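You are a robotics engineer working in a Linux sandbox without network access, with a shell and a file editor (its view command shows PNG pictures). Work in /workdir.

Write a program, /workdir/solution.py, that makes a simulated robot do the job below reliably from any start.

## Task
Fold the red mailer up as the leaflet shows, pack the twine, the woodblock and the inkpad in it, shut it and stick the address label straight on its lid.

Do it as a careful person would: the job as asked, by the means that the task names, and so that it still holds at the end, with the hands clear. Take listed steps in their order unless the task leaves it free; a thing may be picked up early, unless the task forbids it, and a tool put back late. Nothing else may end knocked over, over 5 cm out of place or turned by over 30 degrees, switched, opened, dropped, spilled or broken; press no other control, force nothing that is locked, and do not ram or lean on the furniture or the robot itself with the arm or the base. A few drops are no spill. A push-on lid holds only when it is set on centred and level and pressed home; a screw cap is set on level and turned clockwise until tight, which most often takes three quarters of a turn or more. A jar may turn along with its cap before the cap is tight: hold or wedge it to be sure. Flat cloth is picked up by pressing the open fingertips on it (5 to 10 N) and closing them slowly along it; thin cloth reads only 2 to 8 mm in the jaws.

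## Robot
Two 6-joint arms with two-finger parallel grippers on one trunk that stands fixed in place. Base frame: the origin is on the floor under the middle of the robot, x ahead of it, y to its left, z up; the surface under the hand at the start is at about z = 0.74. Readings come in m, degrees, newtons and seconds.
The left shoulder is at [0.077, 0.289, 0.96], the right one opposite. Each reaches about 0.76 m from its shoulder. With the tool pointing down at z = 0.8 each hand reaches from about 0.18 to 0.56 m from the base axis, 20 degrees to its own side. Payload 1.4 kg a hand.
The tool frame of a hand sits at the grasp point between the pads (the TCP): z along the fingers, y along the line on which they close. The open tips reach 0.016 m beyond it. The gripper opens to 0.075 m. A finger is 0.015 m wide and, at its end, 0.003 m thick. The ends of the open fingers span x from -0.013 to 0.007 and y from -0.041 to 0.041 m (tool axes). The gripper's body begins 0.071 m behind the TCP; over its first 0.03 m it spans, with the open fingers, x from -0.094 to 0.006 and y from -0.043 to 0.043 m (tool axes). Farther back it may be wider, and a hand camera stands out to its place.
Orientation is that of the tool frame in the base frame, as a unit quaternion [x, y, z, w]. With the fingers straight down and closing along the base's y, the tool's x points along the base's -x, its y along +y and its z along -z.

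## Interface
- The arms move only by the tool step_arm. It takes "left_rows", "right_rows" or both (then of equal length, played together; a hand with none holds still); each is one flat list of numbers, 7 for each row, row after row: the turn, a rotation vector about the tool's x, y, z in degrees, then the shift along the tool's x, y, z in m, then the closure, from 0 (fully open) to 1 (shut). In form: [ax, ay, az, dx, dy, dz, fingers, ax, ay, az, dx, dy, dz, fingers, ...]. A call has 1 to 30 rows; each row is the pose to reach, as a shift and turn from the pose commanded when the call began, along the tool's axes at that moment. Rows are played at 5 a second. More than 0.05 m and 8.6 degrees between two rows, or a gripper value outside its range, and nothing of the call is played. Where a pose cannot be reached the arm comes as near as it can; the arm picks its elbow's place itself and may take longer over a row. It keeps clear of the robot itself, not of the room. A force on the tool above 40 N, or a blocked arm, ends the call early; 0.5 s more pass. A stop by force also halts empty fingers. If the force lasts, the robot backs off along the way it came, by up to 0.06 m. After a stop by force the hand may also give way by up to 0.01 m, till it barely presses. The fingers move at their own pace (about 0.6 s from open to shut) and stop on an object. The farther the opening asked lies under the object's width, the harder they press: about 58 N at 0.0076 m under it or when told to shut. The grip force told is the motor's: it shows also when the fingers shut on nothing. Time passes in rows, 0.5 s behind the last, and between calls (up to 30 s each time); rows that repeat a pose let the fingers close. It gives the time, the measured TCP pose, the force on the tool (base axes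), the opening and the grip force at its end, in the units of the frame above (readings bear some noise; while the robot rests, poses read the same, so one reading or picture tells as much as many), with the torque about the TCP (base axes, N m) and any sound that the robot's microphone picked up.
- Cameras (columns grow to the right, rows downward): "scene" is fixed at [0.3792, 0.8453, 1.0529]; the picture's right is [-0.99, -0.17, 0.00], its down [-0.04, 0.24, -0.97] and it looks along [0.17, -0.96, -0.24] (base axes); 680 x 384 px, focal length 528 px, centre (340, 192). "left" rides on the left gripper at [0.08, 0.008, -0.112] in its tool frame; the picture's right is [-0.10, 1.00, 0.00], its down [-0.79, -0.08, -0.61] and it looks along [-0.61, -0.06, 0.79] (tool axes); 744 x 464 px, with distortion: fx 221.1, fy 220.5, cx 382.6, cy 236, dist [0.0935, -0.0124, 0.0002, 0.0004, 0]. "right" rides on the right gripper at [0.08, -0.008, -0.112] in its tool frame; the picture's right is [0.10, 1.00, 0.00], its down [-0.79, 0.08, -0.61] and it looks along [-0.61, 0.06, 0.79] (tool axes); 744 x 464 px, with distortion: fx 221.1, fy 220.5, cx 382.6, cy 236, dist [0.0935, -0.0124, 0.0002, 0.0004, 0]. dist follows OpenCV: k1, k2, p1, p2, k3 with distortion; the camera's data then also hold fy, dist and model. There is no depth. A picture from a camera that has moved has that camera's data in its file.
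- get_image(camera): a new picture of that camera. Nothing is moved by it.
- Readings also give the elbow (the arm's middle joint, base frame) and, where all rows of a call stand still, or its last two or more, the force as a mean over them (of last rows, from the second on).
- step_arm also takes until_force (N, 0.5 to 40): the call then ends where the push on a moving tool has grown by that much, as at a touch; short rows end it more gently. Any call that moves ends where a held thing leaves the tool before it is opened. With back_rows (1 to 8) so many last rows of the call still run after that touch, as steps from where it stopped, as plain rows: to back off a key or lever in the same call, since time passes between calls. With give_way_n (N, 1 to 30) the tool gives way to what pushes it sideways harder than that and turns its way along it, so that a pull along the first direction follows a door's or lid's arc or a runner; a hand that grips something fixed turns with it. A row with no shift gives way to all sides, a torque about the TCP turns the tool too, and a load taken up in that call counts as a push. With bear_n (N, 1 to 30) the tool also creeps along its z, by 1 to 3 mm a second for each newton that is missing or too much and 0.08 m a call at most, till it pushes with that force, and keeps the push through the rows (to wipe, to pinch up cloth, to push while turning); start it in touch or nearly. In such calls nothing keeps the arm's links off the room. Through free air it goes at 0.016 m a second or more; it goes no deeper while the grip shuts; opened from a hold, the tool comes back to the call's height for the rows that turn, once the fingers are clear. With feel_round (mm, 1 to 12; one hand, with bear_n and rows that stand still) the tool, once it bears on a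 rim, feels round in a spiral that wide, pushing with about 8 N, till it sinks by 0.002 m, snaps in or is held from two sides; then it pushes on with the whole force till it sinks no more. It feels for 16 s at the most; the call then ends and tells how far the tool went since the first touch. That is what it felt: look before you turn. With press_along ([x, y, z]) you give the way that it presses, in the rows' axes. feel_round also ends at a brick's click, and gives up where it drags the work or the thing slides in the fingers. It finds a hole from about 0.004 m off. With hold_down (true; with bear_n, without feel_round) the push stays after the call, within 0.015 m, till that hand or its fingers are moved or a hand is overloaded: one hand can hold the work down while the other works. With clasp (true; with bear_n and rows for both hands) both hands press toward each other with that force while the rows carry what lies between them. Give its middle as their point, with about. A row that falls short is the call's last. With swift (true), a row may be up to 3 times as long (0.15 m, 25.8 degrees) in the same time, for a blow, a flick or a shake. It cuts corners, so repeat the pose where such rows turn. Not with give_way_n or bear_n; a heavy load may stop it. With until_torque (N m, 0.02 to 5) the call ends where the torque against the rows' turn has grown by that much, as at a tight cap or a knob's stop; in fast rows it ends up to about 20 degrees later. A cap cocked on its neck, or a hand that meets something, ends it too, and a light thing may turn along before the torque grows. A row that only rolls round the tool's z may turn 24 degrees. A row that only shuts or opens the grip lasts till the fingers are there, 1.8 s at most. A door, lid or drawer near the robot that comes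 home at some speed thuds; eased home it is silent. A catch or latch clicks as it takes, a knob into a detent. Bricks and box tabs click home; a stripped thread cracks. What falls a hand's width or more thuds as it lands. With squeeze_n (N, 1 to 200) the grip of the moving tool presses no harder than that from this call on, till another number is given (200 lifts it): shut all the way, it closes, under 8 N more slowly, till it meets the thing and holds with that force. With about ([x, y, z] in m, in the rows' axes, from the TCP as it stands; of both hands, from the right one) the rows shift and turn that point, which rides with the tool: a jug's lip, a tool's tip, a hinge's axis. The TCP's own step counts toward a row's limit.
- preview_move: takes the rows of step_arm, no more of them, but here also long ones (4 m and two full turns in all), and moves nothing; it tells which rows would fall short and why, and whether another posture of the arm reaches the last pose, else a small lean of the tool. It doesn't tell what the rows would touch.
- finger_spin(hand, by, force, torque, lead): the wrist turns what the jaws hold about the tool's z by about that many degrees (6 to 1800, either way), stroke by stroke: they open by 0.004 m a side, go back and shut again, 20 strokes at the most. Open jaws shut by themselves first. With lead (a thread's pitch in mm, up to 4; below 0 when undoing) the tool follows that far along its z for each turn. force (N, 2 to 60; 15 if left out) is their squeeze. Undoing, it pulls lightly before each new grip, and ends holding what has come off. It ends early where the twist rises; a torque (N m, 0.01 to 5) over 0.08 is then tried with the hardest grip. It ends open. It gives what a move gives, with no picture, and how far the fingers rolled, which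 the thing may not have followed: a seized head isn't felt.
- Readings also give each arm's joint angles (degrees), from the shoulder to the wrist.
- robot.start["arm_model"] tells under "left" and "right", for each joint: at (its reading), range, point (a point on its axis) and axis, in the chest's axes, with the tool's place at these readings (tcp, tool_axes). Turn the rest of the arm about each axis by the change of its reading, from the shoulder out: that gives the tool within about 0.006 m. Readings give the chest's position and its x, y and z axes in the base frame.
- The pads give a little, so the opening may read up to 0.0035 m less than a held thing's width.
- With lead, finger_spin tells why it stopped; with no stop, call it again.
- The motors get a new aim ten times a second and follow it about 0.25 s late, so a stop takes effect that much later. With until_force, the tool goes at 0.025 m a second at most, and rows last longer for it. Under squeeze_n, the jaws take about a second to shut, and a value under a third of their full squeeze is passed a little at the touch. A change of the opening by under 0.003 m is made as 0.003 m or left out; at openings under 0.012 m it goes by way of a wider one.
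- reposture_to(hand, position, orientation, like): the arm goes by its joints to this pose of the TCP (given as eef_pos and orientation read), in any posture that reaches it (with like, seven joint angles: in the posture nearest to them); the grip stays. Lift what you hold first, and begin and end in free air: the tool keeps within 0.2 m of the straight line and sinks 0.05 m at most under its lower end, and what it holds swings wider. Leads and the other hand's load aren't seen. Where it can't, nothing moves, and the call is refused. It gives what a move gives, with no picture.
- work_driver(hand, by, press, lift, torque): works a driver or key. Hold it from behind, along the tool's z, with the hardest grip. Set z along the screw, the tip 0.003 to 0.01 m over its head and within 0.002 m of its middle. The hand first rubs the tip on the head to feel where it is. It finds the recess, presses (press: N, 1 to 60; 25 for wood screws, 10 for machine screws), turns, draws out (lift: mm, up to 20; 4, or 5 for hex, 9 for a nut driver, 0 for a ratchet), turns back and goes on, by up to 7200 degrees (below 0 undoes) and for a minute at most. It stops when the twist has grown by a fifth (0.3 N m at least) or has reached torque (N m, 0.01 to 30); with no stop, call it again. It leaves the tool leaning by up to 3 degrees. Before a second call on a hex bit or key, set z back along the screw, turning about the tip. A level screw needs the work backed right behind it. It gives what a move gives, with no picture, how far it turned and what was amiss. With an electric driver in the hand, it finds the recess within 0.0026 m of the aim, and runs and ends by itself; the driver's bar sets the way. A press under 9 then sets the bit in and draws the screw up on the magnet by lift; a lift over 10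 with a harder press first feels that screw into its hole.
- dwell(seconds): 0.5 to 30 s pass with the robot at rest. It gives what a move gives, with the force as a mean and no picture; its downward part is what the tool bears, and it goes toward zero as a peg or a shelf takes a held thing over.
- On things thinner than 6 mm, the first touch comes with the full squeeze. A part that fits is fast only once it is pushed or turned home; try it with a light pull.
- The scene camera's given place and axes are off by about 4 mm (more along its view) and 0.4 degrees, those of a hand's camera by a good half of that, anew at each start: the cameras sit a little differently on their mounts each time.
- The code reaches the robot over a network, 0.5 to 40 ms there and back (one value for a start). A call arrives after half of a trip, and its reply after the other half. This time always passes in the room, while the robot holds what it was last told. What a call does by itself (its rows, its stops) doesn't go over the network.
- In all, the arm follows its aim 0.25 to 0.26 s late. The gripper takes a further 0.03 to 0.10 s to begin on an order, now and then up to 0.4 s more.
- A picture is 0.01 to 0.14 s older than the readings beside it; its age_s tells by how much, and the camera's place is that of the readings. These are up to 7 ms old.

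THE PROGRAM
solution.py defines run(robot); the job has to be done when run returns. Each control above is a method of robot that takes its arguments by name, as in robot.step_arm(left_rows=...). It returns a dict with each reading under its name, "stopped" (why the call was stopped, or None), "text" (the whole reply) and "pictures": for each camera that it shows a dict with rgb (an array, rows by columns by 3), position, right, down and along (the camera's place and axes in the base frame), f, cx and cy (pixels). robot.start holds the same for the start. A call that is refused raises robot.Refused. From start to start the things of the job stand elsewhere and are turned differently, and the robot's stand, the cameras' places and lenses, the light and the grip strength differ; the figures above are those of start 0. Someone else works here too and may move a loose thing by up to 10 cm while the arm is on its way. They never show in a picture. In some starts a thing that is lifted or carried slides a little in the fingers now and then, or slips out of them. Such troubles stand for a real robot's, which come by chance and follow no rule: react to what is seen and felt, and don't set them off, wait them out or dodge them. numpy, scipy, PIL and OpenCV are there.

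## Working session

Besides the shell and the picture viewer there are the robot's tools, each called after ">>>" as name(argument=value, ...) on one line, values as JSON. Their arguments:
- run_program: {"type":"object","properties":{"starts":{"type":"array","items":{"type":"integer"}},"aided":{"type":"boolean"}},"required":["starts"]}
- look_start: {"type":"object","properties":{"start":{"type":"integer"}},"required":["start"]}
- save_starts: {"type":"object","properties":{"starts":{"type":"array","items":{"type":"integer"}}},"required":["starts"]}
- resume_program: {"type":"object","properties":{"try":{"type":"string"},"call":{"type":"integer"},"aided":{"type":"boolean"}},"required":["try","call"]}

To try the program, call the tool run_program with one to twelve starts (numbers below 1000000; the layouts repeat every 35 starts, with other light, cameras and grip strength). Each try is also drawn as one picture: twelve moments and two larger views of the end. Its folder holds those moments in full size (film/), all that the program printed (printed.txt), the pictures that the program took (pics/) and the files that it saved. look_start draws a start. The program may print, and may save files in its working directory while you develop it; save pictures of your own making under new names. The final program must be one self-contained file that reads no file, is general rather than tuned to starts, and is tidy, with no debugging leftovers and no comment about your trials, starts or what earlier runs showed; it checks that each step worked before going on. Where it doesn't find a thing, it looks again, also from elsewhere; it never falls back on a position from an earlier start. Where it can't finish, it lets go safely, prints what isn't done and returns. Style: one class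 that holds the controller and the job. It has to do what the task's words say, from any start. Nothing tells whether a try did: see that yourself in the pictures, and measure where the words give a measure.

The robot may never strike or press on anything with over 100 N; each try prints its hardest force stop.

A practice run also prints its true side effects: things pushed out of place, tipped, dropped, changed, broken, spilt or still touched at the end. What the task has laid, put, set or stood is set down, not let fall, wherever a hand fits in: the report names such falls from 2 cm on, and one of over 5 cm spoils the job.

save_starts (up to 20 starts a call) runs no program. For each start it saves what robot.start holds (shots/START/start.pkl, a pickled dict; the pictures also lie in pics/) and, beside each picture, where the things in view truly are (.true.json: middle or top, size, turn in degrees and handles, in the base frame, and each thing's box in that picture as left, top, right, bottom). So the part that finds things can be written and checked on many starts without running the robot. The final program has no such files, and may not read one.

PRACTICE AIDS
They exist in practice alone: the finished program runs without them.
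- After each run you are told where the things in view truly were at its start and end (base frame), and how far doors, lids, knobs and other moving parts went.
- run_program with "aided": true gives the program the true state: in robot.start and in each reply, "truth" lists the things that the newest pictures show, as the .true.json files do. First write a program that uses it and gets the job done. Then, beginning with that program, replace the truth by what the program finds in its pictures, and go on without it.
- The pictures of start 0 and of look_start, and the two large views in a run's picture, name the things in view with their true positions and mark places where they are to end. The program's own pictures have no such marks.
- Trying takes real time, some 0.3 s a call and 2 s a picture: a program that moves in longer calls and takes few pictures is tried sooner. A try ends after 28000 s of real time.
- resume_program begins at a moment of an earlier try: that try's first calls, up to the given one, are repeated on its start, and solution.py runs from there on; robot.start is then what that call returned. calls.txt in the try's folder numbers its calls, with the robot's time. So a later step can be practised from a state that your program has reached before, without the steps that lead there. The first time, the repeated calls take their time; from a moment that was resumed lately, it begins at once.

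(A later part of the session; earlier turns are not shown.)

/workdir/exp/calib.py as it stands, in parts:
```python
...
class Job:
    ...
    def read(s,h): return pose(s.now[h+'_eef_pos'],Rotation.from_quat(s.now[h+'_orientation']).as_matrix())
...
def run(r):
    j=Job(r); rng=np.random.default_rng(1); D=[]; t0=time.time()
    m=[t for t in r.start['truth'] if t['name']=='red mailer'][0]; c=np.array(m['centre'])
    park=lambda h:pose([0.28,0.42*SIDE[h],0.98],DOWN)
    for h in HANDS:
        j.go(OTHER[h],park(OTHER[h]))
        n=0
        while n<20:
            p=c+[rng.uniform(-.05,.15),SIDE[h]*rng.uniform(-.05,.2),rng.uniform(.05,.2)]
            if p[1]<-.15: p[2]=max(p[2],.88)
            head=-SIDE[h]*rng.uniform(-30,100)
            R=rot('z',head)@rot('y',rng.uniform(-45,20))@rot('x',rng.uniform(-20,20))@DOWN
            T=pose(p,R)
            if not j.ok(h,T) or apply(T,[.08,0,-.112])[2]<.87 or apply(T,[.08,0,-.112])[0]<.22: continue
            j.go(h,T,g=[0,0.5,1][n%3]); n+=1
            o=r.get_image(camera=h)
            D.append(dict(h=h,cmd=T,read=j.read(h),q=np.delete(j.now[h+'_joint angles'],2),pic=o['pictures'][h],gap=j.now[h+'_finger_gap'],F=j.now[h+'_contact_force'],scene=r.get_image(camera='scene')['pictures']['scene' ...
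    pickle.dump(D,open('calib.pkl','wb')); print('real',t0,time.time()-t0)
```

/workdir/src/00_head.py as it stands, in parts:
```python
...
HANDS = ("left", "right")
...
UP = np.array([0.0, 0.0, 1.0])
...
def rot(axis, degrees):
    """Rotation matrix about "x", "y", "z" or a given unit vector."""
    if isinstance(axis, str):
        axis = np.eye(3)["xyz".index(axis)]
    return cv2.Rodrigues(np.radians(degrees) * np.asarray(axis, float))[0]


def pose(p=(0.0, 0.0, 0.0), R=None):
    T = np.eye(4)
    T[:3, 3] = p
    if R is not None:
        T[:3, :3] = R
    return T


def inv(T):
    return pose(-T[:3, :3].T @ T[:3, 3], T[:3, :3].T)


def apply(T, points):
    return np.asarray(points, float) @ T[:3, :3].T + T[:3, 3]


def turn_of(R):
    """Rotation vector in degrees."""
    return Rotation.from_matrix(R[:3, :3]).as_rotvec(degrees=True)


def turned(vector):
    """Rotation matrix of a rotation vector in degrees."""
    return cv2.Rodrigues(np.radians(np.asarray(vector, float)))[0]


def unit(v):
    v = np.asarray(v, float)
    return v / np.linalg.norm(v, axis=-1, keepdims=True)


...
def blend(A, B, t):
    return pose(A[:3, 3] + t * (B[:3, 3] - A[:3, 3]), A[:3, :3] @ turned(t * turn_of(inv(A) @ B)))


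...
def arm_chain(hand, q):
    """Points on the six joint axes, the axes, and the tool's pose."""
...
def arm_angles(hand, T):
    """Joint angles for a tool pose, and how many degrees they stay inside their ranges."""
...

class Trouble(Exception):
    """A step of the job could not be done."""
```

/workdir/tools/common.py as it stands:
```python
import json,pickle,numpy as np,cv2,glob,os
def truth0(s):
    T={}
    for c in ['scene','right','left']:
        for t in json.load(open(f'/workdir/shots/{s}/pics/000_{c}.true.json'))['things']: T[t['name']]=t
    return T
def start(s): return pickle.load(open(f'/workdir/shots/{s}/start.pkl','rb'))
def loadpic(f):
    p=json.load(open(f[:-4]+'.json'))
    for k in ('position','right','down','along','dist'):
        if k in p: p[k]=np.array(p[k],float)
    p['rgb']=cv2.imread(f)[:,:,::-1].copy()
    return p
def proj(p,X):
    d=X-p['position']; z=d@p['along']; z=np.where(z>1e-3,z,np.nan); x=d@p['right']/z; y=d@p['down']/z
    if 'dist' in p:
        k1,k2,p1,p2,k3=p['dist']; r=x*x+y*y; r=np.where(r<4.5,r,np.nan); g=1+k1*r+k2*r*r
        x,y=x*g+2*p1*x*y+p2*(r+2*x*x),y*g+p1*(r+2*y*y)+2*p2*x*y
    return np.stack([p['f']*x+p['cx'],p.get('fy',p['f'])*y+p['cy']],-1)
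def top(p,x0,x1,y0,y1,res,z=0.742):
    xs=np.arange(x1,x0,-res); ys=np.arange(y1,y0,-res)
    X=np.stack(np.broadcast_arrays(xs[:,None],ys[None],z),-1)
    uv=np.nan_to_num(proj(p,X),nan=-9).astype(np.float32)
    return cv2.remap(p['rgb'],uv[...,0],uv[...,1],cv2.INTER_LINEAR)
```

View /workdir/view/a.jpg

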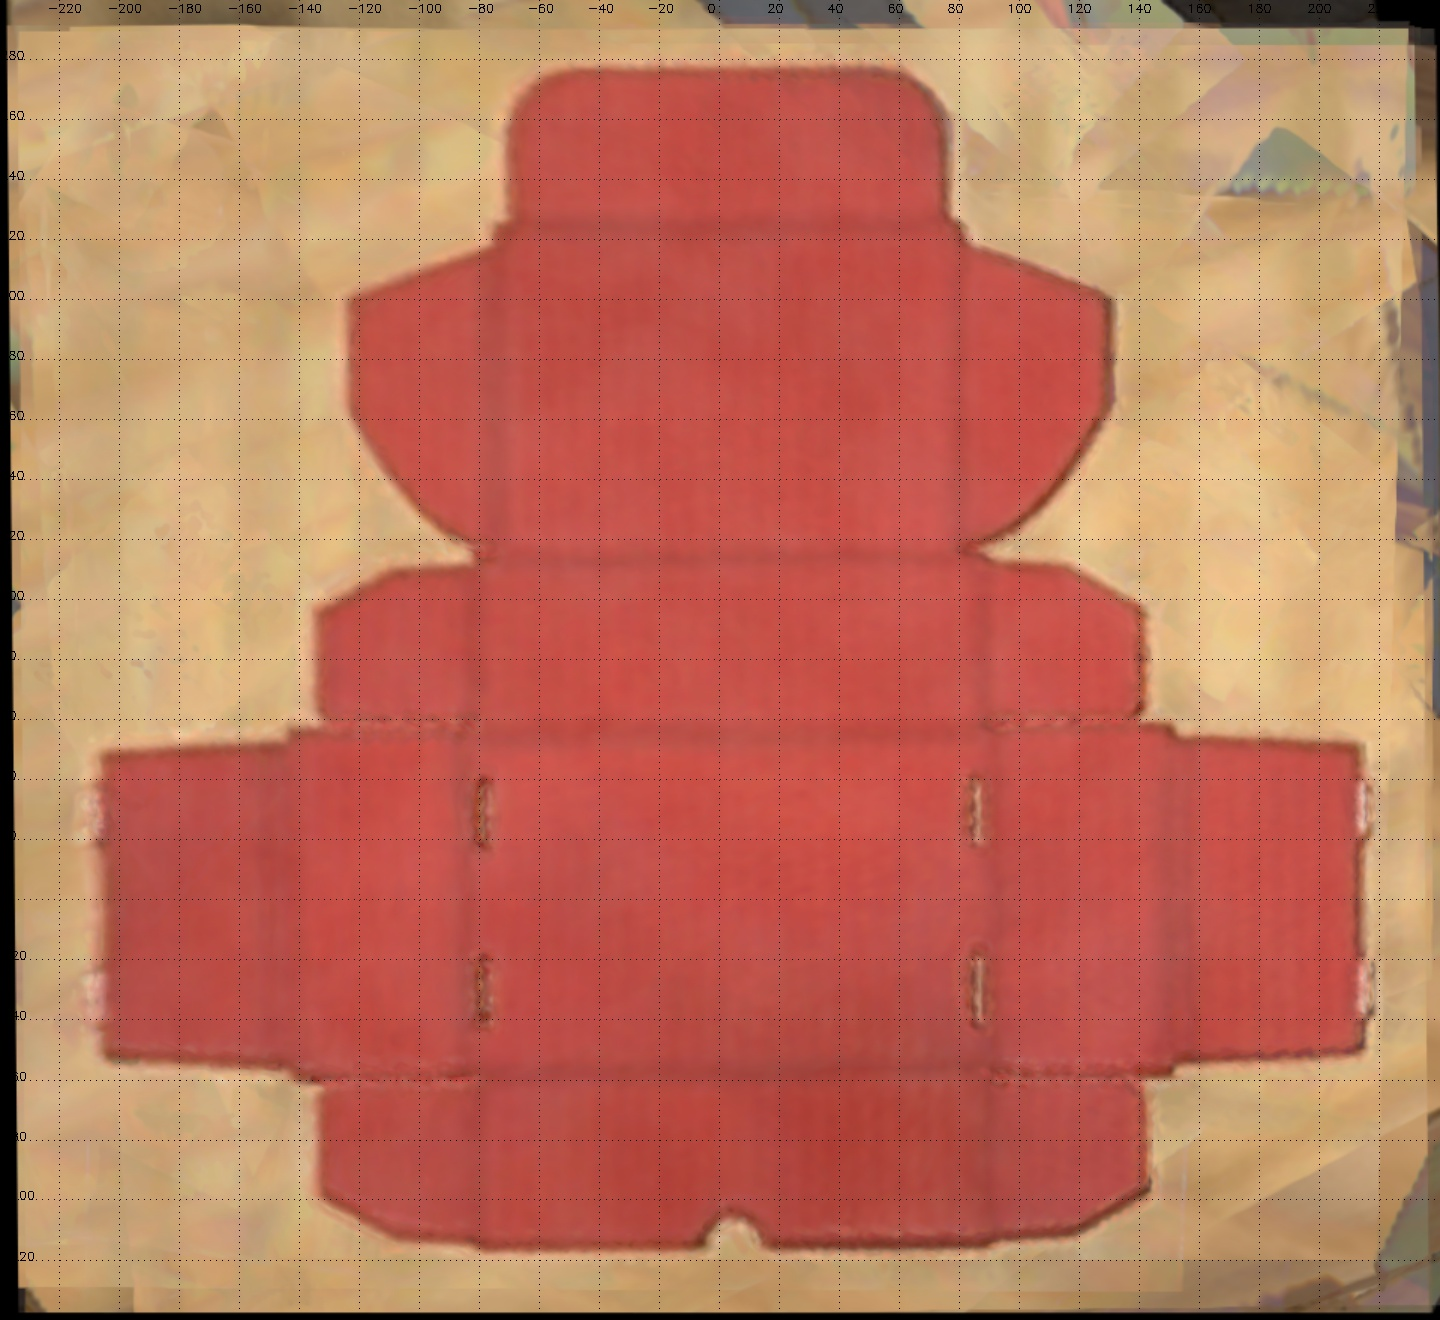

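```bash
cd /workdir; python3 - <<'E'
s=open('src/00_head.py').read()
i=s.index('class Trouble')
open('src/00_head.py','w').write(s[:i])
E
cat > src/01_model.py <<'E'
CARD = 0.003


def mailer_panels():
    """The flat blank in mm (x to the right, y toward the lid): parent, a point on the crease, its axis, outline."""
    def both(half):
        return half + [(-x, y) for x, y in half[::-1]]

    ear = [(85, 59), (135, 60), (137, 63), (137, 97), (114, 110), (85, 112)]
    panels = {
        "base": (None, (0, 0), (1, 0), both([(88, -56.5), (88, 56.5)])),
        "front": ("base", (0, -56.5), (-1, 0), both([(85, -114), (85, -56.5)])),
        "back": ("base", (0, 56.5), (1, 0), both([(85, 56.5), (85, 114)])),
        "lid": ("back", (0, 114), (1, 0), both([(77, 114), (77, 224)])),
        "tuck": ("lid", (0, 224), (1, 0), both([(73, 224), (72, 255), (69.5, 265), (62, 272.3), (52, 275)])),
    }
    sided = {
        "front ear": ("front", 84.8, [(x, -y) for x, y in ear[::-1]]),
        "back ear": ("back", 84.8, ear),
        "outer": ("base", 88.2, [(88, -57.5), (146.2, -57.5), (146.2, 57.5), (88, 57.5)]),
        "top": ("{} outer", 146.2, [(146.2, -54), (153, -54), (153, 54), (146.2, 54)]),
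        "inner": ("{} top", 153, [(153, -53.5), (210, -50.5), (210, 50.5), (153, 53.5)]),
        "wing": ("lid", 77, [(77, 116), (90, 121), (100, 129), (110, 140), (118, 151), (126, 165), (126, 201),
                             (77, 219)]),
    }
    for side, s in (("left", -1), ("right", 1)):
        for name, (parent, x, outline) in sided.items():
            panels[f"{side} {name}"] = (parent.format(side), (s * x, 0), (0, -s),
                                        [(s * u, v) for u, v in outline[::s]])
    return {name: (parent, np.array([*at, 0]) / 1000, np.array([*axis, 0.0]), np.array(outline) / 1000)
            for name, (parent, at, axis, outline) in panels.items()}


PANELS = mailer_panels()
CREASES = list(PANELS)[1:]


def lineage(name):
    """A panel and the panels that carry it, without the base."""
    return [] if name == "base" else [name] + lineage(PANELS[name][0])


def panel_frames(box, angles):
    """For each panel, the pose that takes flat blank coordinates to the room."""
    frames = {"base": box}
    for name in CREASES:
        parent, at, axis, _ = PANELS[name]
        R = rot(axis, angles.get(name, 0.0))
        frames[name] = frames[parent] @ pose(at - R @ at, R)
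    return frames


def outline_normals(outline):
    step = np.roll(outline, -1, 0) - outline
    return unit(np.c_[step[:, 1], -step[:, 0]])


def beyond_outline(outline, points):
    """How far plane points lie outside a convex outline (below 0: inside)."""
    normals = outline_normals(outline)
    return (points[..., :2] @ normals.T - (outline * normals).sum(1)).max(-1)


def edge_samples(spacing=0.005):
    """Points along the panels' edges: panel, place, outward normal, whether the edge is a cut one."""
    samples = []
    for name, (_, _, _, outline) in PANELS.items():
        for a, b, n in zip(outline, np.roll(outline, -1, 0), outline_normals(outline)):
            count = int(np.linalg.norm(b - a) / spacing)
            for t in (np.arange(count) + 0.5) / max(count, 1):
                p = a + t * (b - a)
                notch = name == "front" and abs(p[0]) < 0.013 and n[1] < -0.9
                tab = abs(p[0]) > 0.2095 and 0.016 < abs(p[1]) < 0.044
                joined = any(beyond_outline(PANELS[o][3], p + 0.0008 * n) < 0 for o in PANELS if o != name)
                if not (notch or tab):
                    samples.append((name, [*p, 0], [*n, 0], not joined))
    return [np.array(column) for column in zip(*samples)]


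EDGE_PANEL, EDGE_POINT, EDGE_NORMAL, EDGE_CUT = edge_samples()


def first_hit(frames, eye, points):
    """Along the rays from the eye through points: the nearest panel's index and its distance (1 at the point)."""
    nearest, index = np.full(points.shape[:-1], np.inf), np.full(points.shape[:-1], -1)
    for i, (name, T) in enumerate(frames.items()):
        start, way = apply(inv(T), eye), (points - eye) @ T[:3, :3]
        for face in (-CARD / 2, CARD / 2):
            t = (face - start[2]) / np.where(np.abs(way[..., 2]) < 1e-9, 1e-9, way[..., 2])
            hit = (t > 0) & (t < nearest) & (beyond_outline(PANELS[name][3], start + t[..., None] * way) < 1e-4)
            nearest[hit], index[hit] = t[hit], i
    return index, nearest


def project(view, points):
    """Pixels of room points; NaN for points that the camera cannot see."""
    local = apply(inv(view["pose"]), points)
    flat = local[..., :2] / np.where(local[..., 2:] > 0.01, local[..., 2:], np.nan)
    r2 = (flat ** 2).sum(-1, keepdims=True)
    k1, k2, p1, p2, k3 = view["dist"]
    gain = np.where(r2 < 4.5, 1 + r2 * (k1 + r2 * (k2 + r2 * k3)), np.nan)
    skew = np.array([p2, p1])
    return (flat * (gain + 2 * (flat @ skew)[..., None]) + r2 * skew) * view["focal"] + view["centre"]


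def rays(view, pixels):
    K = np.array([[view["focal"][0], 0, view["centre"][0]], [0, view["focal"][1], view["centre"][1]], [0, 0, 1]])
    pixels = np.asarray(pixels, float)
    flat = cv2.undistortPointsIter(pixels.reshape(-1, 1, 2), K, view["dist"], None, None, (3, 30, 1e-6))[:, 0]
    return (np.c_[flat, np.ones(len(flat))] @ view["pose"][:3, :3].T).reshape(*pixels.shape[:-1], 3)


def on_level(view, pixels, z):
    """Where the rays through pixels meet the level plane at height z."""
    eye, way = view["pose"][:3, 3], rays(view, pixels)
    return eye + way * (z - eye[2]) / np.minimum(way[..., 2:], -1e-3)


def sample(image, pixels):
    """Image values at pixels given as a 2-D grid; 0 outside the picture."""
    pixels = np.nan_to_num(pixels, nan=-9).clip(-9, 9999).astype(np.float32)
    return cv2.remap(image, pixels[..., 0], pixels[..., 1], cv2.INTER_LINEAR)


def make_view(picture):
    rgb = cv2.GaussianBlur(picture["rgb"].astype(np.float32), (0, 0), 0.6)
    R = Rotation.from_matrix(np.c_[picture["right"], picture["down"], picture["along"]]).as_matrix()
    return {"rgb": rgb, "pose": pose(picture["position"], R), "centre": np.array([picture["cx"], picture["cy"]]) - 0.5,
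            "focal": np.array([picture["f"], picture.get("fy", picture["f"])]),
            "dist": np.asarray(picture.get("dist", np.zeros(5)), float)}


def redness(rgb):
    """About 0.45 on the card and under 0.2 on wood, paper and the robot."""
    return (rgb[..., 0] - rgb[..., 1]) / (rgb[..., 0] + rgb[..., 1] + 12)


def is_card(rgb):
    return (redness(rgb) > 0.27) & (rgb[..., 2] > 0.66 * rgb[..., 1] - 4)


E
cat > tools/fit0.py <<'E'
import sys; sys.path.insert(0,'/workdir/tools')
from common import *
exec(open('/workdir/src/00_head.py').read());exec(open('/workdir/src/01_model.py').read())
def edges(view,B,reach):
    ok=EDGE_CUT&np.all([beyond_outline(PANELS[o][3],EDGE_POINT+.005*EDGE_NORMAL)>0 for o in PANELS],0)
    P=apply(B,EDGE_POINT);N=EDGE_NORMAL@B[:3,:3].T;eye=view['pose'][:3,3]
    face=((eye-P)*N).sum(1)>0
    P[:,2]+=np.where(face,-CARD/2,CARD/2)
    u=project(view,P);t=unit(project(view,P+1e-3*np.cross(UP,N))-u);n=np.c_[t[:,1],-t[:,0]]
    n*=np.sign(((project(view,P+1e-3*N)-u)*n).sum(1))[:,None]
    k=np.arange(-reach-3,reach+3.01,.5)
    S=sample(view['rgb'],u[:,None]+k[None,:,None]*n[:,None])
    card=is_card(S);wood=(redness(S)<.22)&(S[...,0]>70)&(S[...,0]>S[...,2]*1.15)
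    f=S[...,1]-.5*S[...,0]
    g=(f[:,7:-5]-f[:,5:-7]); sc=g*(card[:,:-12]&wood[:,12:]); i=sc.argmax(1); r=np.arange(len(i))
    ok&=(sc[r,i]>3)&(i>0)&(i<g.shape[1]-1)
    i=np.clip(i,1,g.shape[1]-2)
    w=np.stack([(f[r,i+6+j+1]-f[r,i+6+j]).clip(0) for j in range(-3,3)],1)+1e-6
    d=k[i+6]+.5*(w@(np.arange(-3,3)+.5))/w.sum(1)
    return P[ok],(u+d[:,None]*n)[ok],n[ok],np.where(ok)[0],face[ok]
def fitcam(view,B):
    T0=view['pose'].copy();x=np.zeros(6);c=apply(T0,[0,0,.05])
    def P_(x): return pose(c+x[3:]/1000,turned(x[:3]))@pose(-c)@T0
    for reach in (30,20,12,6,3,3):
        P,u,n,idx,face=edges(view,B,reach)
        if len(P)<25: return None
        def res(x):
            view['pose']=P_(x); return np.r_[np.nan_to_num(((project(view,P)-u)*n).sum(1)),x[:3]/10*min(reach/6,1),x[3:]/20*reach/6]
        r=least_squares(res,x,loss='cauchy',f_scale=max(.4,reach/8));x=r.x;res(x)
    cov=np.linalg.inv(r.jac.T@r.jac)*.3
    return dict(T=view['pose'].copy(),n=len(P),rms=np.median(np.abs(r.fun)),cov=cov,P=P,u=u,nn=n,idx=idx,res=r.fun[:-6],face=face)
if __name__=='__main__':
    np.set_printoptions(precision=1,suppress=True,linewidth=200)
    for s in [2,3,25,29]:
        D=pickle.load(open(f'/workdir/runs/005_start{s}/calib.pkl','rb'));m=truth0(s)['red mailer']
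        T=truth0(s)
        a=[];b=[]
        for n_,c in {'front wall':(0,-.0852),'back wall':(0,.0853),'lid':(0,.169),'left outer wall':(-.1174,0),'right outer wall':(.1174,0),'left inner wall':(-.1816,0),'right inner wall':(.1816,0),'left wall top':(-.1498,0),'right wall top':(.1498,0),'left front ear':(-.1098,-.0842),'right front ear':(.1098,-.0842),'left back ear':(-.1098,.0842),'right back ear':(.1098,.0842)}.items():
            if 'red mailer '+n_ in T: a.append(c+(0,));b.append(T['red mailer '+n_]['centre'][:2])
        r=least_squares(lambda x:(apply(pose([x[0],x[1],0],rot('z',x[2])),a)[:,:2]-b).ravel(),[*m['centre'][:2],m['yaw']])
        B=pose([*r.x[:2],.7415],rot('z',r.x[2]))
        for d in D:
            v=make_view(d['pic']);T0=v['pose'].copy();f=fitcam(v,B);d['fit']=f;d['B']=B;d['T0']=T0
            if f and s==2:
                tool=f['T']@inv(T0)@d['read'];E=inv(d['read'])@tool;C=inv(d['cmd'])@d['read']
                print(d['h'][0],f['n'],'%.2f'%f['rms'],d['q'].round(),'rot',turn_of(E),'dp',1000*(tool[:3,3]-d['read'][:3,3]),'sd %.1f'%np.sqrt(np.trace(f['cov'][3:,3:])),'cmd',1000*(d['read']-d['cmd'])[:3,3],'%.1f'%np.linalg.norm(turn_of(C)))
        pickle.dump(D,open(f'/workdir/exp/fit{s}.pkl','wb'))
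E
time python3 tools/fit0.py
```

```text
l 224 0.12 [ 21.  32. 102.  41.  66. -72.] rot [-2.4 -1.5  2. ] dp [-0.  -4.4  3.5] sd 0.4 cmd [-1.5  1.   0.1] 0.4
l 208 0.09 [ 32.  12. 132.  -0.  88.   2.] rot [ 1.  -2.8  1.1] dp [-0.3 -1.8  6.8] sd 0.4 cmd [-0.8 -0.8 -0.3] 0.4
l 98 0.28 [ 35.  41.  78.  39. 123.  28.] rot [ 1.1 -0.7 -0.4] dp [-2.5 -5.4  6.3] sd 1.5 cmd [-0.2  0.8 -0.9] 0.4
l 164 0.08 [44. 40. 78. 73. 99. 68.] rot [ 3.2 -0.7 -0.2] dp [-0.4 -4.8 -5.8] sd 0.7 cmd [ 0.2  0.3 -0.3] 0.2
l 231 0.12 [ 35.  -3. 132.  17.  81. -31.] rot [-0.9 -2.6  1.4] dp [-2.2 -5.5  6.6] sd 0.5 cmd [-0.2  0.2  0.2] 0.1
l 162 0.07 [ 32.  14. 106.  43.  59. -59.] rot [-2.1 -2.   2.4] dp [-3.4 -4.6  3.3] sd 1.5 cmd [-1.   0.5 -0.1] 0.2
l 164 0.33 [18. 58. 41. 83. 78. 16.] rot [ 1.9 -3.   1.4] dp [ 3.7 -2.6  1.7] sd 1.4 cmd [ 0.5 -2.1  2.3] 0.8
l 147 0.19 [ 47.  56.  52.  61. 116.  73.] rot [ 2.7  0.1 -0.3] dp [-2.9 -2.9 -0.8] sd 1.1 cmd [-0.3 -0.4  0.3] 0.4
l 193 0.17 [ 43.  33.  92.  54.  87. -21.] rot [-0.5 -2.8  0.6] dp [-0.3 -7.2 -3. ] sd 0.4 cmd [0.9 0.1 0.5] 0.2
l 169 0.16 [26. 52. 46. 71. 80. 11.] rot [ 1.3 -2.7  1.4] dp [ 1.7 -3.   1.1] sd 1.5 cmd [-0.2  0.9 -0. ] 0.3
l 190 0.19 [26. 27. 90. 47. 87.  8.] rot [ 1.2 -2.1  0.7] dp [-1.7 -1.5 -0.7] sd 0.9 cmd [-1.  -0.7 -1.5] 0.1
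l 184 0.10 [ 32.  45.  60.  60.  99. -37.] rot [-0.9 -2.6 -0. ] dp [-0.5 -4.9  0.3] sd 0.7 cmd [-0.1 -0.6 -0.4] 0.2
l 198 0.10 [ 28.  43.  78.  61.  72. -44.] rot [-1.5 -2.6  1.5] dp [ 0.9 -5.5 -1. ] sd 0.4 cmd [ 0.1 -0.1  0.4] 0.1
l 152 0.06 [ 31.  42.  85.  20.  70. -40.] rot [-1.1 -2.3  1.8] dp [-0.1 -1.2  5.3] sd 1.0 cmd [ 0.  -0.4  2.2] 0.3
l 172 0.11 [ 53.  26. 112.  16.  98. -25.] rot [-0.3 -2.4  0.7] dp [-2.8 -6.6  1.8] sd 0.6 cmd [-0.2 -0.9  0.1] 0.4
l 134 0.15 [ 38.  40.  77.  54. 114.  29.] rot [ 1.8 -1.8 -0.5] dp [-1.7 -5.3 -0.3] sd 1.1 cmd [-0.6 -0.3  1.2] 0.4
l 234 0.10 [25. 20. 99. 58. 86.  9.] rot [ 1.4 -2.9  0.7] dp [ 2.  -3.6 -0.9] sd 0.7 cmd [ 0.8 -0.7 -0.4] 0.4
l 184 0.12 [ 33.  27. 115.  16.  91.   5.] rot [ 1.2 -2.8  0.8] dp [ 0.6 -3.5  3.5] sd 0.4 cmd [ 0.4 -0.9  1.5] 0.5
l 207 0.11 [ 35.  10. 118.  40.  88. -35.] rot [-1.  -2.8  0.7] dp [-0.3 -5.8  1. ] sd 0.8 cmd [ 0.2 -0.2 -0.8] 0.2
l 182 0.09 [ 37.  28. 111.  23.  65. -26.] rot [-0.7 -2.4  1.9] dp [ 0.2 -3.1  3. ] sd 0.3 cmd [0.9 0.2 0.4] 0.3
r 167 0.13 [ 37.  25. 114.  26.  71.  -3.] rot [-0.   1.   1.5] dp [-0.1 -3.4 -0.3] sd 0.6 cmd [-1.4  0.1  0.1] 0.3
r 139 0.16 [ 26.  39.  78.  56. 114. -58.] rot [-0.9 -0.4  1.1] dp [-2.9 -4.6 -0.5] sd 0.9 cmd [-1.8  0.7  0.7] 0.4
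r 178 0.25 [ 50.  35.  78.  60. 108.  -5.] rot [-0.5  1.4  0.7] dp [-1.4 -3.2 -2.3] sd 1.3 cmd [-0.9  0.1 -0.3] 0.2
r 156 0.10 [ 31.   1. 137.   1. 114.   8.] rot [-0.1  1.2  0.4] dp [-1.4 -1.  -3.6] sd 1.1 cmd [-0.3  0.5 -0.4] 0.5
r 198 0.10 [ 37.   5. 132.  13.  86. -43.] rot [-0.9  0.6  1.3] dp [-0.2 -4.7 -2.9] sd 0.5 cmd [0.6 0.3 0. ] 0.3
r 93 0.11 [ 41.  64.  47.  65.  97. -55.] rot [-1.5 -0.2  1.1] dp [ 1.1 -6.  -3.4] sd 1.8 cmd [-0.5  0.7  0.5] 0.3
r 178 0.12 [ 42.  10. 129.  17.  91. -40.] rot [-1.1  0.9  1.2] dp [-0.4 -4.1 -2.7] sd 0.5 cmd [ 0.4 -0.3 -0.2] 0.3
r 113 0.11 [ 23.  52.  52.  75. 112.  40.] rot [0.7 2.1 0.8] dp [1.1 0.3 1.7] sd 1.1 cmd [-0.4  0.4  0.8] 0.3
r 123 0.09 [ 20.   7. 130.   0. 104.  35.] rot [0.8 1.5 0.6] dp [-2.   0.9 -1.1] sd 1.0 cmd [-0.4  0.5  0.5] 0.3
r 227 0.08 [  2.   7. 127.  13.  60. -53.] rot [-0.9 -0.2  1.6] dp [-2.2 -0.4 -1.9] sd 0.4 cmd [-0.4  0.4  0.7] 0.5
r 191 0.10 [ 26.  13. 114.  36.  84.  -8.] rot [-0.5  0.7  1.1] dp [-2.  -2.  -0.6] sd 0.6 cmd [-0.   0.4 -0. ] 0.4
r 127 0.31 [ 23.  39.  65.  59. 102.  44.] rot [1.3 1.9 0.8] dp [0.5 1.8 0.4] sd 1.4 cmd [-0.   0.4  1. ] 0.2
r 142 0.10 [ 36.  49.  64.  68.  86. -57.] rot [-1.1 -0.2  1.6] dp [-0.2 -4.4 -1.2] sd 0.5 cmd [0.2 0.7 1.2] 0.2
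r 172 0.14 [ 52.  46.  64.  79. 132.  86.] rot [1.2 0.8 0.6] dp [ 1.4 -3.5 -2.7] sd 1.0 cmd [0.4 0.1 0.5] 0.3
r 186 0.15 [ 23.   0. 123.  28.  86.  16.] rot [0.5 1.2 1.4] dp [-2.6 -1.   0.7] sd 1.6 cmd [ 1.5  0.9 -0. ] 0.2
r 139 0.09 [ 28.  36.  74.  51.  62. -47.] rot [-0.9  0.1  1.9] dp [-0.1 -6.5 -1.9] sd 1.7 cmd [ 0.2 -0.3 -0.7] 0.2
r 183 0.15 [ 39.  23. 103.  40.  88.   1.] rot [-0.3  1.1  1.2] dp [-1.  -3.7 -1.4] sd 0.8 cmd [-0.5  0.6 -0.1] 0.2
r 219 0.18 [ 23.   5. 122.  40.  83. -64.] rot [-0.9 -0.2  1.4] dp [-1.7 -2.4 -1.4] sd 0.6 cmd [ 0.6  0.2 -0.1] 0.4
r 187 0.12 [ 42.  16. 119.  29. 106. -10.] rot [-0.7  0.9  0.9] dp [-1.4 -3.5 -1.9] sd 0.5 cmd [ 0.2  0.4 -0.1] 0.1
r 185 0.16 [ 30.  14. 118.  32.  76. -22.] rot [-0.5  0.7  1.5] dp [-1.1 -2.8 -0.4] sd 0.6 cmd [0.1 0.2 0.1] 0.3
real	0m10.172s
user	0m9.993s
sys	0m0.443s
```

```bash
cd /workdir; cat > tools/outl.py <<'E'
import sys; sys.path.insert(0,'/workdir/tools')
from fit0 import *
acc={};fa=[[],[]]
for s in [2,3,25,29]:
    for d in pickle.load(open(f'/workdir/exp/fit{s}.pkl','rb')):
        f=d['fit']
        if not f or f['n']<120: continue
        v=make_view(d['pic']);v['pose']=f['T'];N=EDGE_NORMAL[f['idx']]@d['B'][:3,:3].T
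        g=((project(v,f['P']+1e-3*N)-project(v,f['P']))*f['nn']).sum(1)
        for i,gi,r,fc in zip(f['idx'],g,f['res'],f['face']):
            if gi>.55: acc.setdefault((EDGE_PANEL[i].replace('left ','').replace('right ',''),round(abs(EDGE_NORMAL[i][0]),2),round(EDGE_NORMAL[i][1],2)),{}).setdefault((round(abs(EDGE_POINT[i][0])*1000),round(EDGE_POINT[i][1]*1000)),[]).append(-r/gi)
            fa[int(fc)].append(-r)
for k,v in acc.items(): print(k[0],k[1],k[2],' '.join('%d,%d:%.1f'%(*p,np.median(x)) for p,x in sorted(v.items())[::max(1,len(v)//4)] if len(x)>3))
print([np.median(x) for x in fa])
E
python3 tools/outl.py
cat > tools/armfit.py <<'E'
import sys; sys.path.insert(0,'/workdir/tools')
from fit0 import *
np.set_printoptions(precision=2,suppress=True,linewidth=200)
def grav(h,q):
    P,A,T=arm_chain(h,q)
    cm=[(1,(P[1]+P[2])/2,1.3),(2,(P[2]+P[3])/2,.9),(3,(P[3]+P[4])/2,.45),(4,P[4],.4),(5,apply(T,[-.044,0,-.09]),.7)]
    return np.array([sum(m*9.81*np.cross(c-P[j],-UP)@A[j] for k,c,m in cm if k>=j) for j in range(6)])
for s in [2,3,25,29]:
  D=pickle.load(open(f'/workdir/exp/fit{s}.pkl','rb'))
  for i,d in enumerate(D): d['dq']=d['q']-arm_angles(d['h'],blend(D[i-1]['cmd'],d['cmd'],.8))[0] if i%20 else np.zeros(6)
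  for h in HANDS:
    E=[d for d in D if d['h']==h and d['fit'] and d['fit']['n']>120]
    M0=np.mean([inv(d['read'])@d['T0'] for d in E],0)
    for name in ['off','off+grav','off+grav+lash']:
        rows=[];ys=[];Ws=[]
        for d in E:
            P,A,T=arm_chain(h,d['q']);T0=d['T0'];c=apply(T0,[0,0,.05]);Dl=d['fit']['T']@inv(T0)
            y=np.r_[turn_of(Dl),1000*(apply(Dl,c)-c)]
            J=np.r_[A.T,np.cross(A,c-P).T*17.453]
            Rm=T[:3,:3];Jm=np.c_[np.r_[Rm,np.cross(Rm.T,c-T0[:3,3]).T*17.453],np.r_[np.zeros((3,3)),Rm]]
            cols=[J,Jm,np.eye(6)[:,3:]];pr=[3]*6+[.2]*3+[2]*3+[.5,.5,.3]
            if 'grav' in name: cols.append((J*grav(h,d['q']))[:,1:5]);pr+=[.3,.3,1,1]
            if 'lash' in name: cols.append(J*np.tanh(d['dq']));pr+=[.3]*6
            rows.append(np.hstack(cols));ys.append(y);Ws.append(np.linalg.cholesky(np.linalg.inv(d['fit']['cov']+np.diag([.05]*3+[.2]*3)**2)).T)
        x=np.linalg.lstsq(np.vstack([W@r for W,r in zip(Ws,rows)]+[np.diag(1/np.array(pr))]),np.r_[np.concatenate([W@y for W,y in zip(Ws,ys)]),np.zeros(len(pr))],rcond=None)[0]
        e=np.array([y-r@x for r,y in zip(rows,ys)])
        tip=np.array([ei[3:]+np.cross(ei[:3],apply(d['read'],[0,0,.016])-apply(d['T0'],[0,0,.05]))*17.453 for ei,d in zip(e,E)])
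        print(s,h[0],name,'rot',e[:,:3].std(0),'tip',tip.std(0),x if name!='off' else '')
E
python3 tools/armfit.py
```

```text
tuck 0.0 1.0 3,275:0.1 13,275:0.1 23,275:0.1 34,275:0.2 44,275:0.2
tuck 0.26 0.97 54,274:0.1 60,273:0.1
tuck 0.7 0.72 64,270:0.0 68,267:-0.0
tuck 0.97 0.24 70,262:0.1 71,258:0.1
tuck 1.0 0.03 72,242:-0.1 72,247:-0.0 72,252:0.0 73,227:-0.7 73,232:-0.7 73,237:-0.4
front ear 1.0 -0.0 137,-94:0.1 137,-88:0.1 137,-83:0.1 137,-77:0.1 137,-72:0.1 137,-66:0.1
front ear 0.49 -0.87 116,-109:-0.6 121,-106:-0.5 126,-104:-0.5 130,-101:-0.5 135,-98:-0.6
front ear 0.07 -1.0 88,-112:0.1 94,-111:0.0 100,-111:0.1 105,-111:0.1 111,-110:0.1
back ear 0.07 1.0 88,112:0.5 94,111:0.4 100,111:0.5 105,111:0.5 111,110:0.6
back ear 0.49 0.87 116,109:-0.3 121,106:-0.2 126,104:-0.2 130,101:-0.2 135,98:-0.2
back ear 1.0 -0.0 137,66:0.1 137,72:0.1 137,77:0.1 137,83:0.1 137,88:0.1 137,94:0.1
outer 0.0 1.0 138,58:0.4 144,58:0.4
outer 1.0 -0.0 146,-55:0.7 146,55:0.7
outer 0.0 -1.0 138,-58:0.1 144,-58:0.1
top 0.0 1.0 150,54:-0.4
top 0.0 -1.0 150,-54:-0.6
inner 0.05 1.0 156,53:0.0 166,53:0.1 176,52:0.1 187,52:0.1 197,51:0.1 207,51:0.0
inner 1.0 -0.0 210,-48:-0.8 210,-8:-0.8 210,3:-0.9 210,13:-0.9
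inner 0.05 -1.0 156,-53:-0.1 166,-53:-0.1 176,-52:-0.0 187,-52:-0.0 197,-51:-0.0 207,-51:-0.0
wing 0.34 0.94 79,218:-1.4 89,214:-1.2 99,211:-0.9 109,207:-0.8 119,204:-0.8
wing 1.0 -0.0 126,168:-0.2 126,173:-0.1 126,178:-0.1 126,183:-0.1 126,188:-0.1 126,193:-0.1 126,198:-0.2
wing 0.87 -0.5 119,153:0.2 122,158:0.2 125,163:0.2
wing 0.81 -0.59 112,143:0.5 116,148:0.4
wing 0.74 -0.67 103,132:0.7 108,137:0.7
wing 0.62 -0.78 92,123:0.2 98,127:0.6
wing 0.36 -0.93 87,120:-0.3
front 0.0 -1.0 18,-114:0.0 32,-114:0.0 48,-114:0.0 62,-114:0.0 73,-114:0.0
lid 1.0 -0.0 77,222:0.6
lid 0.0 1.0 74,224:0.0
[np.float64(0.013421887230115451), np.float64(0.028267667817275424)]
2 l off rot [0.19 0.29 0.17] tip [1.4  0.97 1.53] 
2 l off+grav rot [0.2  0.3  0.17] tip [1.25 0.87 1.55] [-0.39 -1.97  1.01 -3.42 -1.02 -1.07 -0.01  0.05 -0.01 -2.02 -0.22 -0.14 -6.28 -0.11 -0.69  0.09  0.14  0.35  0.93]
2 l off+grav+lash rot [0.17 0.23 0.17] tip [1.1  0.62 1.42] [-0.37 -2.07  0.92 -3.37 -0.93 -1.09  0.07  0.03 -0.03 -1.82  0.14 -0.12 -7.23  0.03 -0.56  0.12  0.13  0.24  0.51 -0.09 -0.17 -0.09 -0.12 -0.12 -0.12]
2 r off rot [0.25 0.27 0.14] tip [0.75 1.13 1.03] 
2 r off+grav rot [0.24 0.26 0.14] tip [0.8  1.14 1.01] [-0.41 -0.52  0.34  1.19 -0.68  0.8   0.15 -0.1   0.01  1.23  0.53  0.82  3.67  0.21 -0.4   0.05 -0.08  0.45  0.96]
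2 r off+grav+lash rot [0.23 0.27 0.14] tip [0.81 1.11 1.03] [-0.37 -0.38  0.11  1.22 -0.64  0.84  0.12 -0.11  0.01  1.19  0.41  0.93  2.84 -0.42 -0.44  0.05 -0.08  0.44  0.91 -0.08 -0.09 -0.04 -0.03 -0.03 -0.1 ]
3 l off rot [0.17 0.2  0.19] tip [1.   0.71 1.22] 
3 l off+grav rot [0.17 0.13 0.19] tip [0.94 0.79 1.19] [-0.63  0.37 -0.18  1.14 -0.95  2.14  0.23  0.1  -0.07 -1.83  1.03 -0.21  3.77  1.51 -0.46  0.01  0.05  0.37  0.93]
3 l off+grav+lash rot [0.18 0.14 0.2 ] tip [0.64 0.66 1.05] [-0.61  0.37 -0.04  1.14 -0.86  2.16  0.29  0.06 -0.05 -1.87  1.46 -0.38  3.13  1.47 -0.47  0.02  0.    0.48  0.7  -0.1  -0.11 -0.06  0.01 -0.07 -0.07]
3 r off rot [0.21 0.16 0.14] tip [0.52 1.01 0.62] 
3 r off+grav rot [0.21 0.12 0.13] tip [0.51 0.87 0.44] [ 0.7  -1.75  1.9  -2.07  2.36 -0.59  0.34 -0.08 -0.02  0.32  1.49  1.57 -2.04  1.98 -0.09  0.09 -0.12  0.51  0.68]
3 r off+grav+lash rot [0.2  0.11 0.09] tip [0.52 0.84 0.45] [ 0.68 -1.76  1.85 -2.12  2.36 -0.61  0.31 -0.04 -0.02  0.24  1.36  1.58 -2.26  2.03 -0.05  0.09 -0.1   0.48  0.31  0.01 -0.02 -0.01 -0.02 -0.08 -0.07]
25 l off rot [0.16 0.17 0.12] tip [0.63 0.87 0.86] 
25 l off+grav rot [0.17 0.09 0.1 ] tip [0.64 0.82 0.84] [-0.01  0.22 -0.24 -0.43  0.51  2.83 -0.09 -0.37 -0.08 -1.18  2.95  2.   -0.38 -0.22 -0.3   0.    0.05  0.49  1.26]
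25 l off+grav+lash rot [0.17 0.09 0.11] tip [0.6  0.8  0.75] [ 0.    0.06 -0.18 -0.5   0.52  2.84 -0.07 -0.36 -0.08 -1.02  3.06  2.16 -0.44 -0.25 -0.24  0.02  0.03  0.62  1.18 -0.03 -0.06 -0.02  0.03 -0.03 -0.05]
25 r off rot [0.12 0.1  0.18] tip [0.77 0.71 0.71] 
25 r off+grav rot [0.12 0.09 0.18] tip [0.77 0.74 0.66] [-0.21 -0.84  1.14 -0.87 -0.96 -0.02  0.5   0.07 -0.01 -0.66  1.05  1.27 -1.25 -1.1  -0.56  0.06 -0.16  0.33  0.64]
25 r off+grav+lash rot [0.12 0.1  0.15] tip [0.72 0.64 0.61] [-0.24 -0.93  1.39 -0.96 -0.96 -0.05  0.51  0.05 -0.01 -0.63  1.12  1.05 -1.47 -1.01 -0.54  0.08 -0.22  0.47 -0.16 -0.02 -0.07 -0.03  0.01 -0.18 -0.1 ]
29 l off rot [0.17 0.22 0.17] tip [0.61 0.99 1.  ] 
29 l off+grav rot [0.19 0.18 0.16] tip [0.74 0.99 0.85] [ 0.16 -2.27  1.77 -3.32  1.08  2.36 -0.34 -0.13  0.06 -0.14 -2.19 -0.11 -7.59 -2.47 -0.41  0.11 -0.02  0.5   1.04]
29 l off+grav+lash rot [0.19 0.18 0.11] tip [0.73 1.02 0.79] [ 0.19 -2.51  2.2  -3.44  1.08  2.4  -0.31 -0.1   0.06 -0.1  -2.1   0.08 -7.41 -2.35 -0.4   0.13 -0.09  0.64  0.91  0.02 -0.04 -0.03  0.03 -0.03 -0.11]
29 r off rot [0.17 0.14 0.14] tip [0.93 1.03 0.87] 
29 r off+grav rot [0.19 0.14 0.14] tip [0.73 1.03 0.85] [-0.79 -0.38  0.8   0.7  -1.13  1.    0.19  0.05  0.01  3.28 -1.16 -5.18  4.58 -1.33  0.18  0.04 -0.04  0.55 -0.51]
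29 r off+grav+lash rot [0.19 0.13 0.11] tip [0.71 0.95 0.85] [-0.8  -0.18  0.75  0.73 -1.12  0.96  0.19  0.02  0.01  3.6  -1.08 -5.74  4.31 -1.34  0.21  0.04 -0.07  0.54 -1.1  -0.07 -0.03 -0.01 -0.01 -0.15 -0.1 ]
```

```bash
cd /workdir; python3 - <<'E'
s=open('src/01_model.py').read()
s=s.replace("ear = [(85, 59), (135, 60), (137, 63), (137, 97), (114, 110), (85, 112)]","ear = [(85, 59), (135, 60), (137.1, 63), (137.1, 96.5), (112.5, 110.4), (85, 112.2)]")
s=s.replace("[(153, -53.5), (210, -50.5), (210, 50.5), (153, 53.5)]","[(153, -53.5), (209, -50.5), (209, 50.5), (153, 53.5)]")
s=s.replace("[(146.2, -54), (153, -54), (153, 54), (146.2, 54)]","[(146.2, -53.5), (153, -53.5), (153, 53.5), (146.2, 53.5)]")
s=s.replace("""[(77, 116), (90, 121), (100, 129), (110, 140), (118, 151), (126, 165), (126, 201),
                             (77, 219)]""","""[(77, 116.5), (90, 121), (100, 128.2), (110, 139.2), (118, 150.5), (125.9, 164.5),
                             (125.9, 200.5), (77, 217.5)]""")
s=s.replace("(73, 224), (72, 255)","(72, 224), (72, 255)").replace("0.2095","0.2085")
s=s.replace("[(88, -57.5), (146.2, -57.5), (146.2, 57.5), (88, 57.5)]","[(88, -57.8), (146.2, -57.8), (146.2, 57.8), (88, 57.8)]")
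open('src/01_model.py','w').write(s)
s=open('tools/armfit.py').read()
s=s.replace("['off','off+grav','off+grav+lash']","['grav+lash','grav+lash+tilt','grav+lash+link']").replace("[.5,.5,.3]","[10,10,10]")
s=s.replace("            rows.append(","""            if 'tilt' in name: cols.append(np.r_[np.eye(3)[:,:2],np.cross(np.eye(3)[:2],c-P[0]).T*17.453]);pr+=[3]*2
            if 'link' in name: cols.append(np.r_[np.zeros((3,4)),unit(np.diff(P[:5],axis=0)).T]);pr+=[5]*4
            rows.append(""")
open('tools/armfit.py','w').write(s)
E
python3 tools/fit0.py >/dev/null; python3 tools/armfit.py | sed 's/  */ /g'
```

```text
2 l grav+lash rot [0.13 0.17 0.18] tip [0.96 0.62 1.28] [ -0.55 -1.08 0.13 -3.3 -0.84 -1.26 0.16 0.06 -0.02 -2.25 0.48 -0.78 -10.86 0.16 -0.28 0.08 0.14 0.18 0.04 -0.12 -0.17 -0.09 -0.15 -0.18 -0.11]
2 l grav+lash+tilt rot [0.11 0.14 0.11] tip [0.86 0.49 0.78] [ -0.53 -0.03 -0.46 -3.22 -1.53 -1.03 0.21 0.04 -0.02 -2.31 0.8 -0.48 -11.43 0.97 -0.02 0.06 0.22 0. 0.55 -0.09 -0.13 -0.07 -0.2 -0.12 -0.07 0.34 -1.07]
2 l grav+lash+link rot [0.14 0.17 0.17] tip [0.97 0.6 1.15] [-0.51 -0.69 -0.63 -3.73 -0.83 -1.23 0.15 0.09 -0.02 -2.66 0.49 -2.77 -8.25 -1.42 5.63 0.08 0.3 0.25 -0.05 -0.1 -0.19 -0.1 -0.15 -0.14 -0.1 -7.64 -0.12 3.2 4.5 ]
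2 r grav+lash rot [0.16 0.14 0.12] tip [0.52 0.7 0.63] [-0.22 -1.39 0.69 1.58 -0.66 0.95 0.15 -0.08 0. 0.63 0.6 -0.43 5.29 -0.56 -4.46 0.1 -0.15 0.51 0.84 -0.05 -0.1 -0.05 -0.05 -0.05 -0.08]
2 r grav+lash+tilt rot [0.12 0.13 0.1 ] tip [0.46 0.64 0.43] [-0.33 -0.47 0.03 1.45 -0.97 0.98 0.11 -0.11 -0. 0.69 0.56 -0.2 4.83 -0.33 -3.73 0.08 -0.01 0.51 1.1 -0.01 -0.06 -0.03 -0.05 -0.05 -0.05 -0.02 -0.71]
2 r grav+lash+link rot [0.16 0.14 0.12] tip [0.49 0.7 0.57] [-0.25 -1.37 0.72 1.77 -0.65 0.93 0.14 -0.09 -0. 0.66 0.54 -1.11 6.32 0.32 -5.68 0.09 -0.19 0.57 0.77 -0.03 -0.1 -0.05 -0.05 -0.04 -0.07 -1.08 0.97 -1.17 1.83]
3 l grav+lash rot [0.11 0.07 0.16] tip [0.49 0.49 0.71] [-0.41 -0.4 0.21 1.49 -0.88 2.35 0.22 0.1 -0.04 -2.12 1.34 -1. 4.92 2.01 -4.12 0.05 -0.03 0.47 0.65 -0.09 -0.11 -0.06 -0.01 -0.05 -0.06]
3 l grav+lash+tilt rot [0.08 0.07 0.1 ] tip [0.52 0.41 0.33] [-0.4 0.18 -0.08 1.51 -1.41 2.5 0.19 0.03 -0.04 -1.88 1.53 -1.07 5.2 1.93 -4. 0.05 0.03 0.41 0.82 -0.05 -0.09 -0.05 -0.03 -0.05 -0.05 0.14 -0.74]
3 l grav+lash+link rot [0.11 0.07 0.16] tip [0.51 0.5 0.71] [-0.4 -0.76 0.62 1.47 -0.88 2.36 0.22 0.1 -0.04 -2.29 1.33 -1.6 5.81 1.29 -4.07 0.07 -0.08 0.6 0.6 -0.08 -0.1 -0.05 -0. -0.04 -0.06 0.61 -0.82 -0.95 1.16]
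3 r grav+lash rot [0.13 0.09 0.08] tip [0.31 0.57 0.29] [ 0.53 -1.41 1.31 -2.09 2.4 -0.74 0.25 -0.02 -0.02 0.23 1.19 1.79 -3.91 2.69 0.22 0.07 -0.05 0.44 0.03 -0.01 -0.03 -0.02 -0.03 -0.1 -0.08]
3 r grav+lash+tilt rot [0.09 0.06 0.06] tip [0.29 0.57 0.26] [ 0.48 -0.47 0.82 -2.18 2.28 -0.76 0.19 -0.04 -0.02 0.29 1.1 2.49 -4.59 2.75 1.1 0.05 0.04 0.43 0.67 -0.01 -0.01 -0.01 -0.03 -0.1 -0.07 0.09 -0.69]
3 r grav+lash+link rot [0.14 0.07 0.08] tip [0.26 0.59 0.3 ] [ 0.49 -1.43 1.22 -2.19 2.4 -0.77 0.25 -0.01 -0.03 0.17 1.34 -0.1 -2.15 3.73 1.93 0.07 -0.01 0.56 -0.2 -0. -0.02 -0. -0.03 -0.09 -0.07 -1.66 -0.44 -0.33 3.05]
25 l grav+lash rot [0.09 0.06 0.09] tip [0.37 0.53 0.26] [ 0.04 -0.53 0.12 -0.29 0.52 2.88 -0.08 -0.37 -0.08 -1.28 3.04 2.01 0.46 -0.47 -2.62 0.04 0.01 0.6 1.25 -0.04 -0.05 -0.02 0.03 -0.03 -0.05]
25 l grav+lash+tilt rot [0.07 0.06 0.09] tip [0.38 0.5 0.25] [ 0.05 0.29 -0.09 -0.35 0.49 2.9 -0.07 -0.34 -0.08 -1.52 3.1 1.98 -0.16 -0.11 -2.38 0.03 0.03 0.59 1.62 -0.03 -0.06 -0.01 0.03 -0.03 -0.04 -0.23 -0.53]
25 l grav+lash+link rot [0.09 0.06 0.09] tip [0.37 0.48 0.25] [ 0.05 -0.56 0.16 -0.38 0.53 2.89 -0.07 -0.35 -0.08 -1.59 3.08 0.59 1.91 -1.15 -1.82 0.04 0.01 0.68 1.13 -0.03 -0.05 -0.01 0.03 -0.03 -0.05 -1.4 -0.48 -0.26 1.89]
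25 r grav+lash rot [0.1 0.07 0.13] tip [0.46 0.6 0.54] [-0.14 -1.49 1.43 -0.48 -0.86 0.03 0.47 0.11 -0.01 -1.15 1.18 0.1 -1.43 -1.68 -4.77 0.11 -0.29 0.48 -0.31 -0.02 -0.08 -0.03 -0.01 -0.17 -0.09]
25 r grav+lash+tilt rot [0.08 0.06 0.12] tip [0.38 0.61 0.2 ] [-0.2 -0.3 0.09 -0.62 -1.27 0.15 0.37 0.09 -0. -1.34 0.95 0.5 -2.29 -2. -3.21 0.07 -0.02 0.26 0.38 -0. -0.06 -0.02 -0.03 -0.13 -0.07 -0.14 -0.79]
25 r grav+lash+link rot [0.09 0.08 0.12] tip [0.45 0.61 0.52] [-0.14 -0.68 0.44 -0.4 -0.87 0.03 0.48 0.11 -0.01 -1.18 1.24 -0.14 -0.75 -1.36 -4.18 0.07 -0.19 0.36 -0.34 -0.01 -0.08 -0.04 -0.02 -0.17 -0.09 -4.24 1.36 0.84 0.64]
29 l grav+lash rot [0.16 0.1 0.12] tip [0.57 0.59 0.66] [ -0.09 -1.46 1.19 -3.34 1.12 2.1 -0.2 -0.06 0.03 -0.75 -1.79 -0.87 -11.2 -3.4 -0.41 0.08 -0.03 0.51 0.44 -0.01 -0.02 -0.02 -0. -0.07 -0.11]
29 l grav+lash+tilt rot [0.08 0.07 0.1 ] tip [0.52 0.58 0.39] [ -0.15 0.24 0.63 -3.42 0.87 2.13 -0.11 -0.08 0.03 -1.06 -1.33 -0.6 -12.69 -3.41 0.12 0.05 0.04 0.47 1.39 0.01 -0.03 0. 0.01 -0.07 -0.07 -0.13 -1.22]
29 l grav+lash+link rot [0.15 0.09 0.12] tip [0.55 0.54 0.66] [-0.14 -1.3 1.26 -3.24 1.12 2.06 -0.19 -0.08 0.03 -0.97 -1.65 -2.66 -9.2 -4.68 -1.18 0.07 -0.08 0.58 0.45 0.02 -0.01 0.01 0. -0.05 -0.1 -0.41 -0.9 -2.06 1.35]
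29 r grav+lash rot [0.16 0.11 0.12] tip [0.59 0.72 0.72] [-0.54 -1.39 1.62 0.95 -1.1 1.2 0.27 -0.03 0.01 3.86 -0.62 -6.09 8.47 -1.13 -2.53 0.08 -0.12 0.46 -0.72 -0.06 -0.05 -0.02 -0. -0.13 -0.09]
29 r grav+lash+tilt rot [0.06 0.08 0.07] tip [0.46 0.64 0.2 ] [-0.67 0.95 0.19 0.75 -1.68 1.37 0.1 -0.06 0.02 3.7 -0.9 -5.32 6.26 -1.81 0.01 0.03 0.11 0.3 0.36 -0.06 -0.05 -0.01 0. -0.11 -0.09 0.14 -1.49]
29 r grav+lash+link rot [0.16 0.12 0.12] tip [0.59 0.7 0.66] [-0.56 -0.07 0.28 0.67 -1.1 1.17 0.25 0.01 0.01 3.6 -0.58 -7.88 10.69 0.64 1.25 0.03 0.04 0.35 -1.03 -0.04 -0.04 -0. 0.01 -0.13 -0.09 -7.16 -0.03 1.23 1.95]
```

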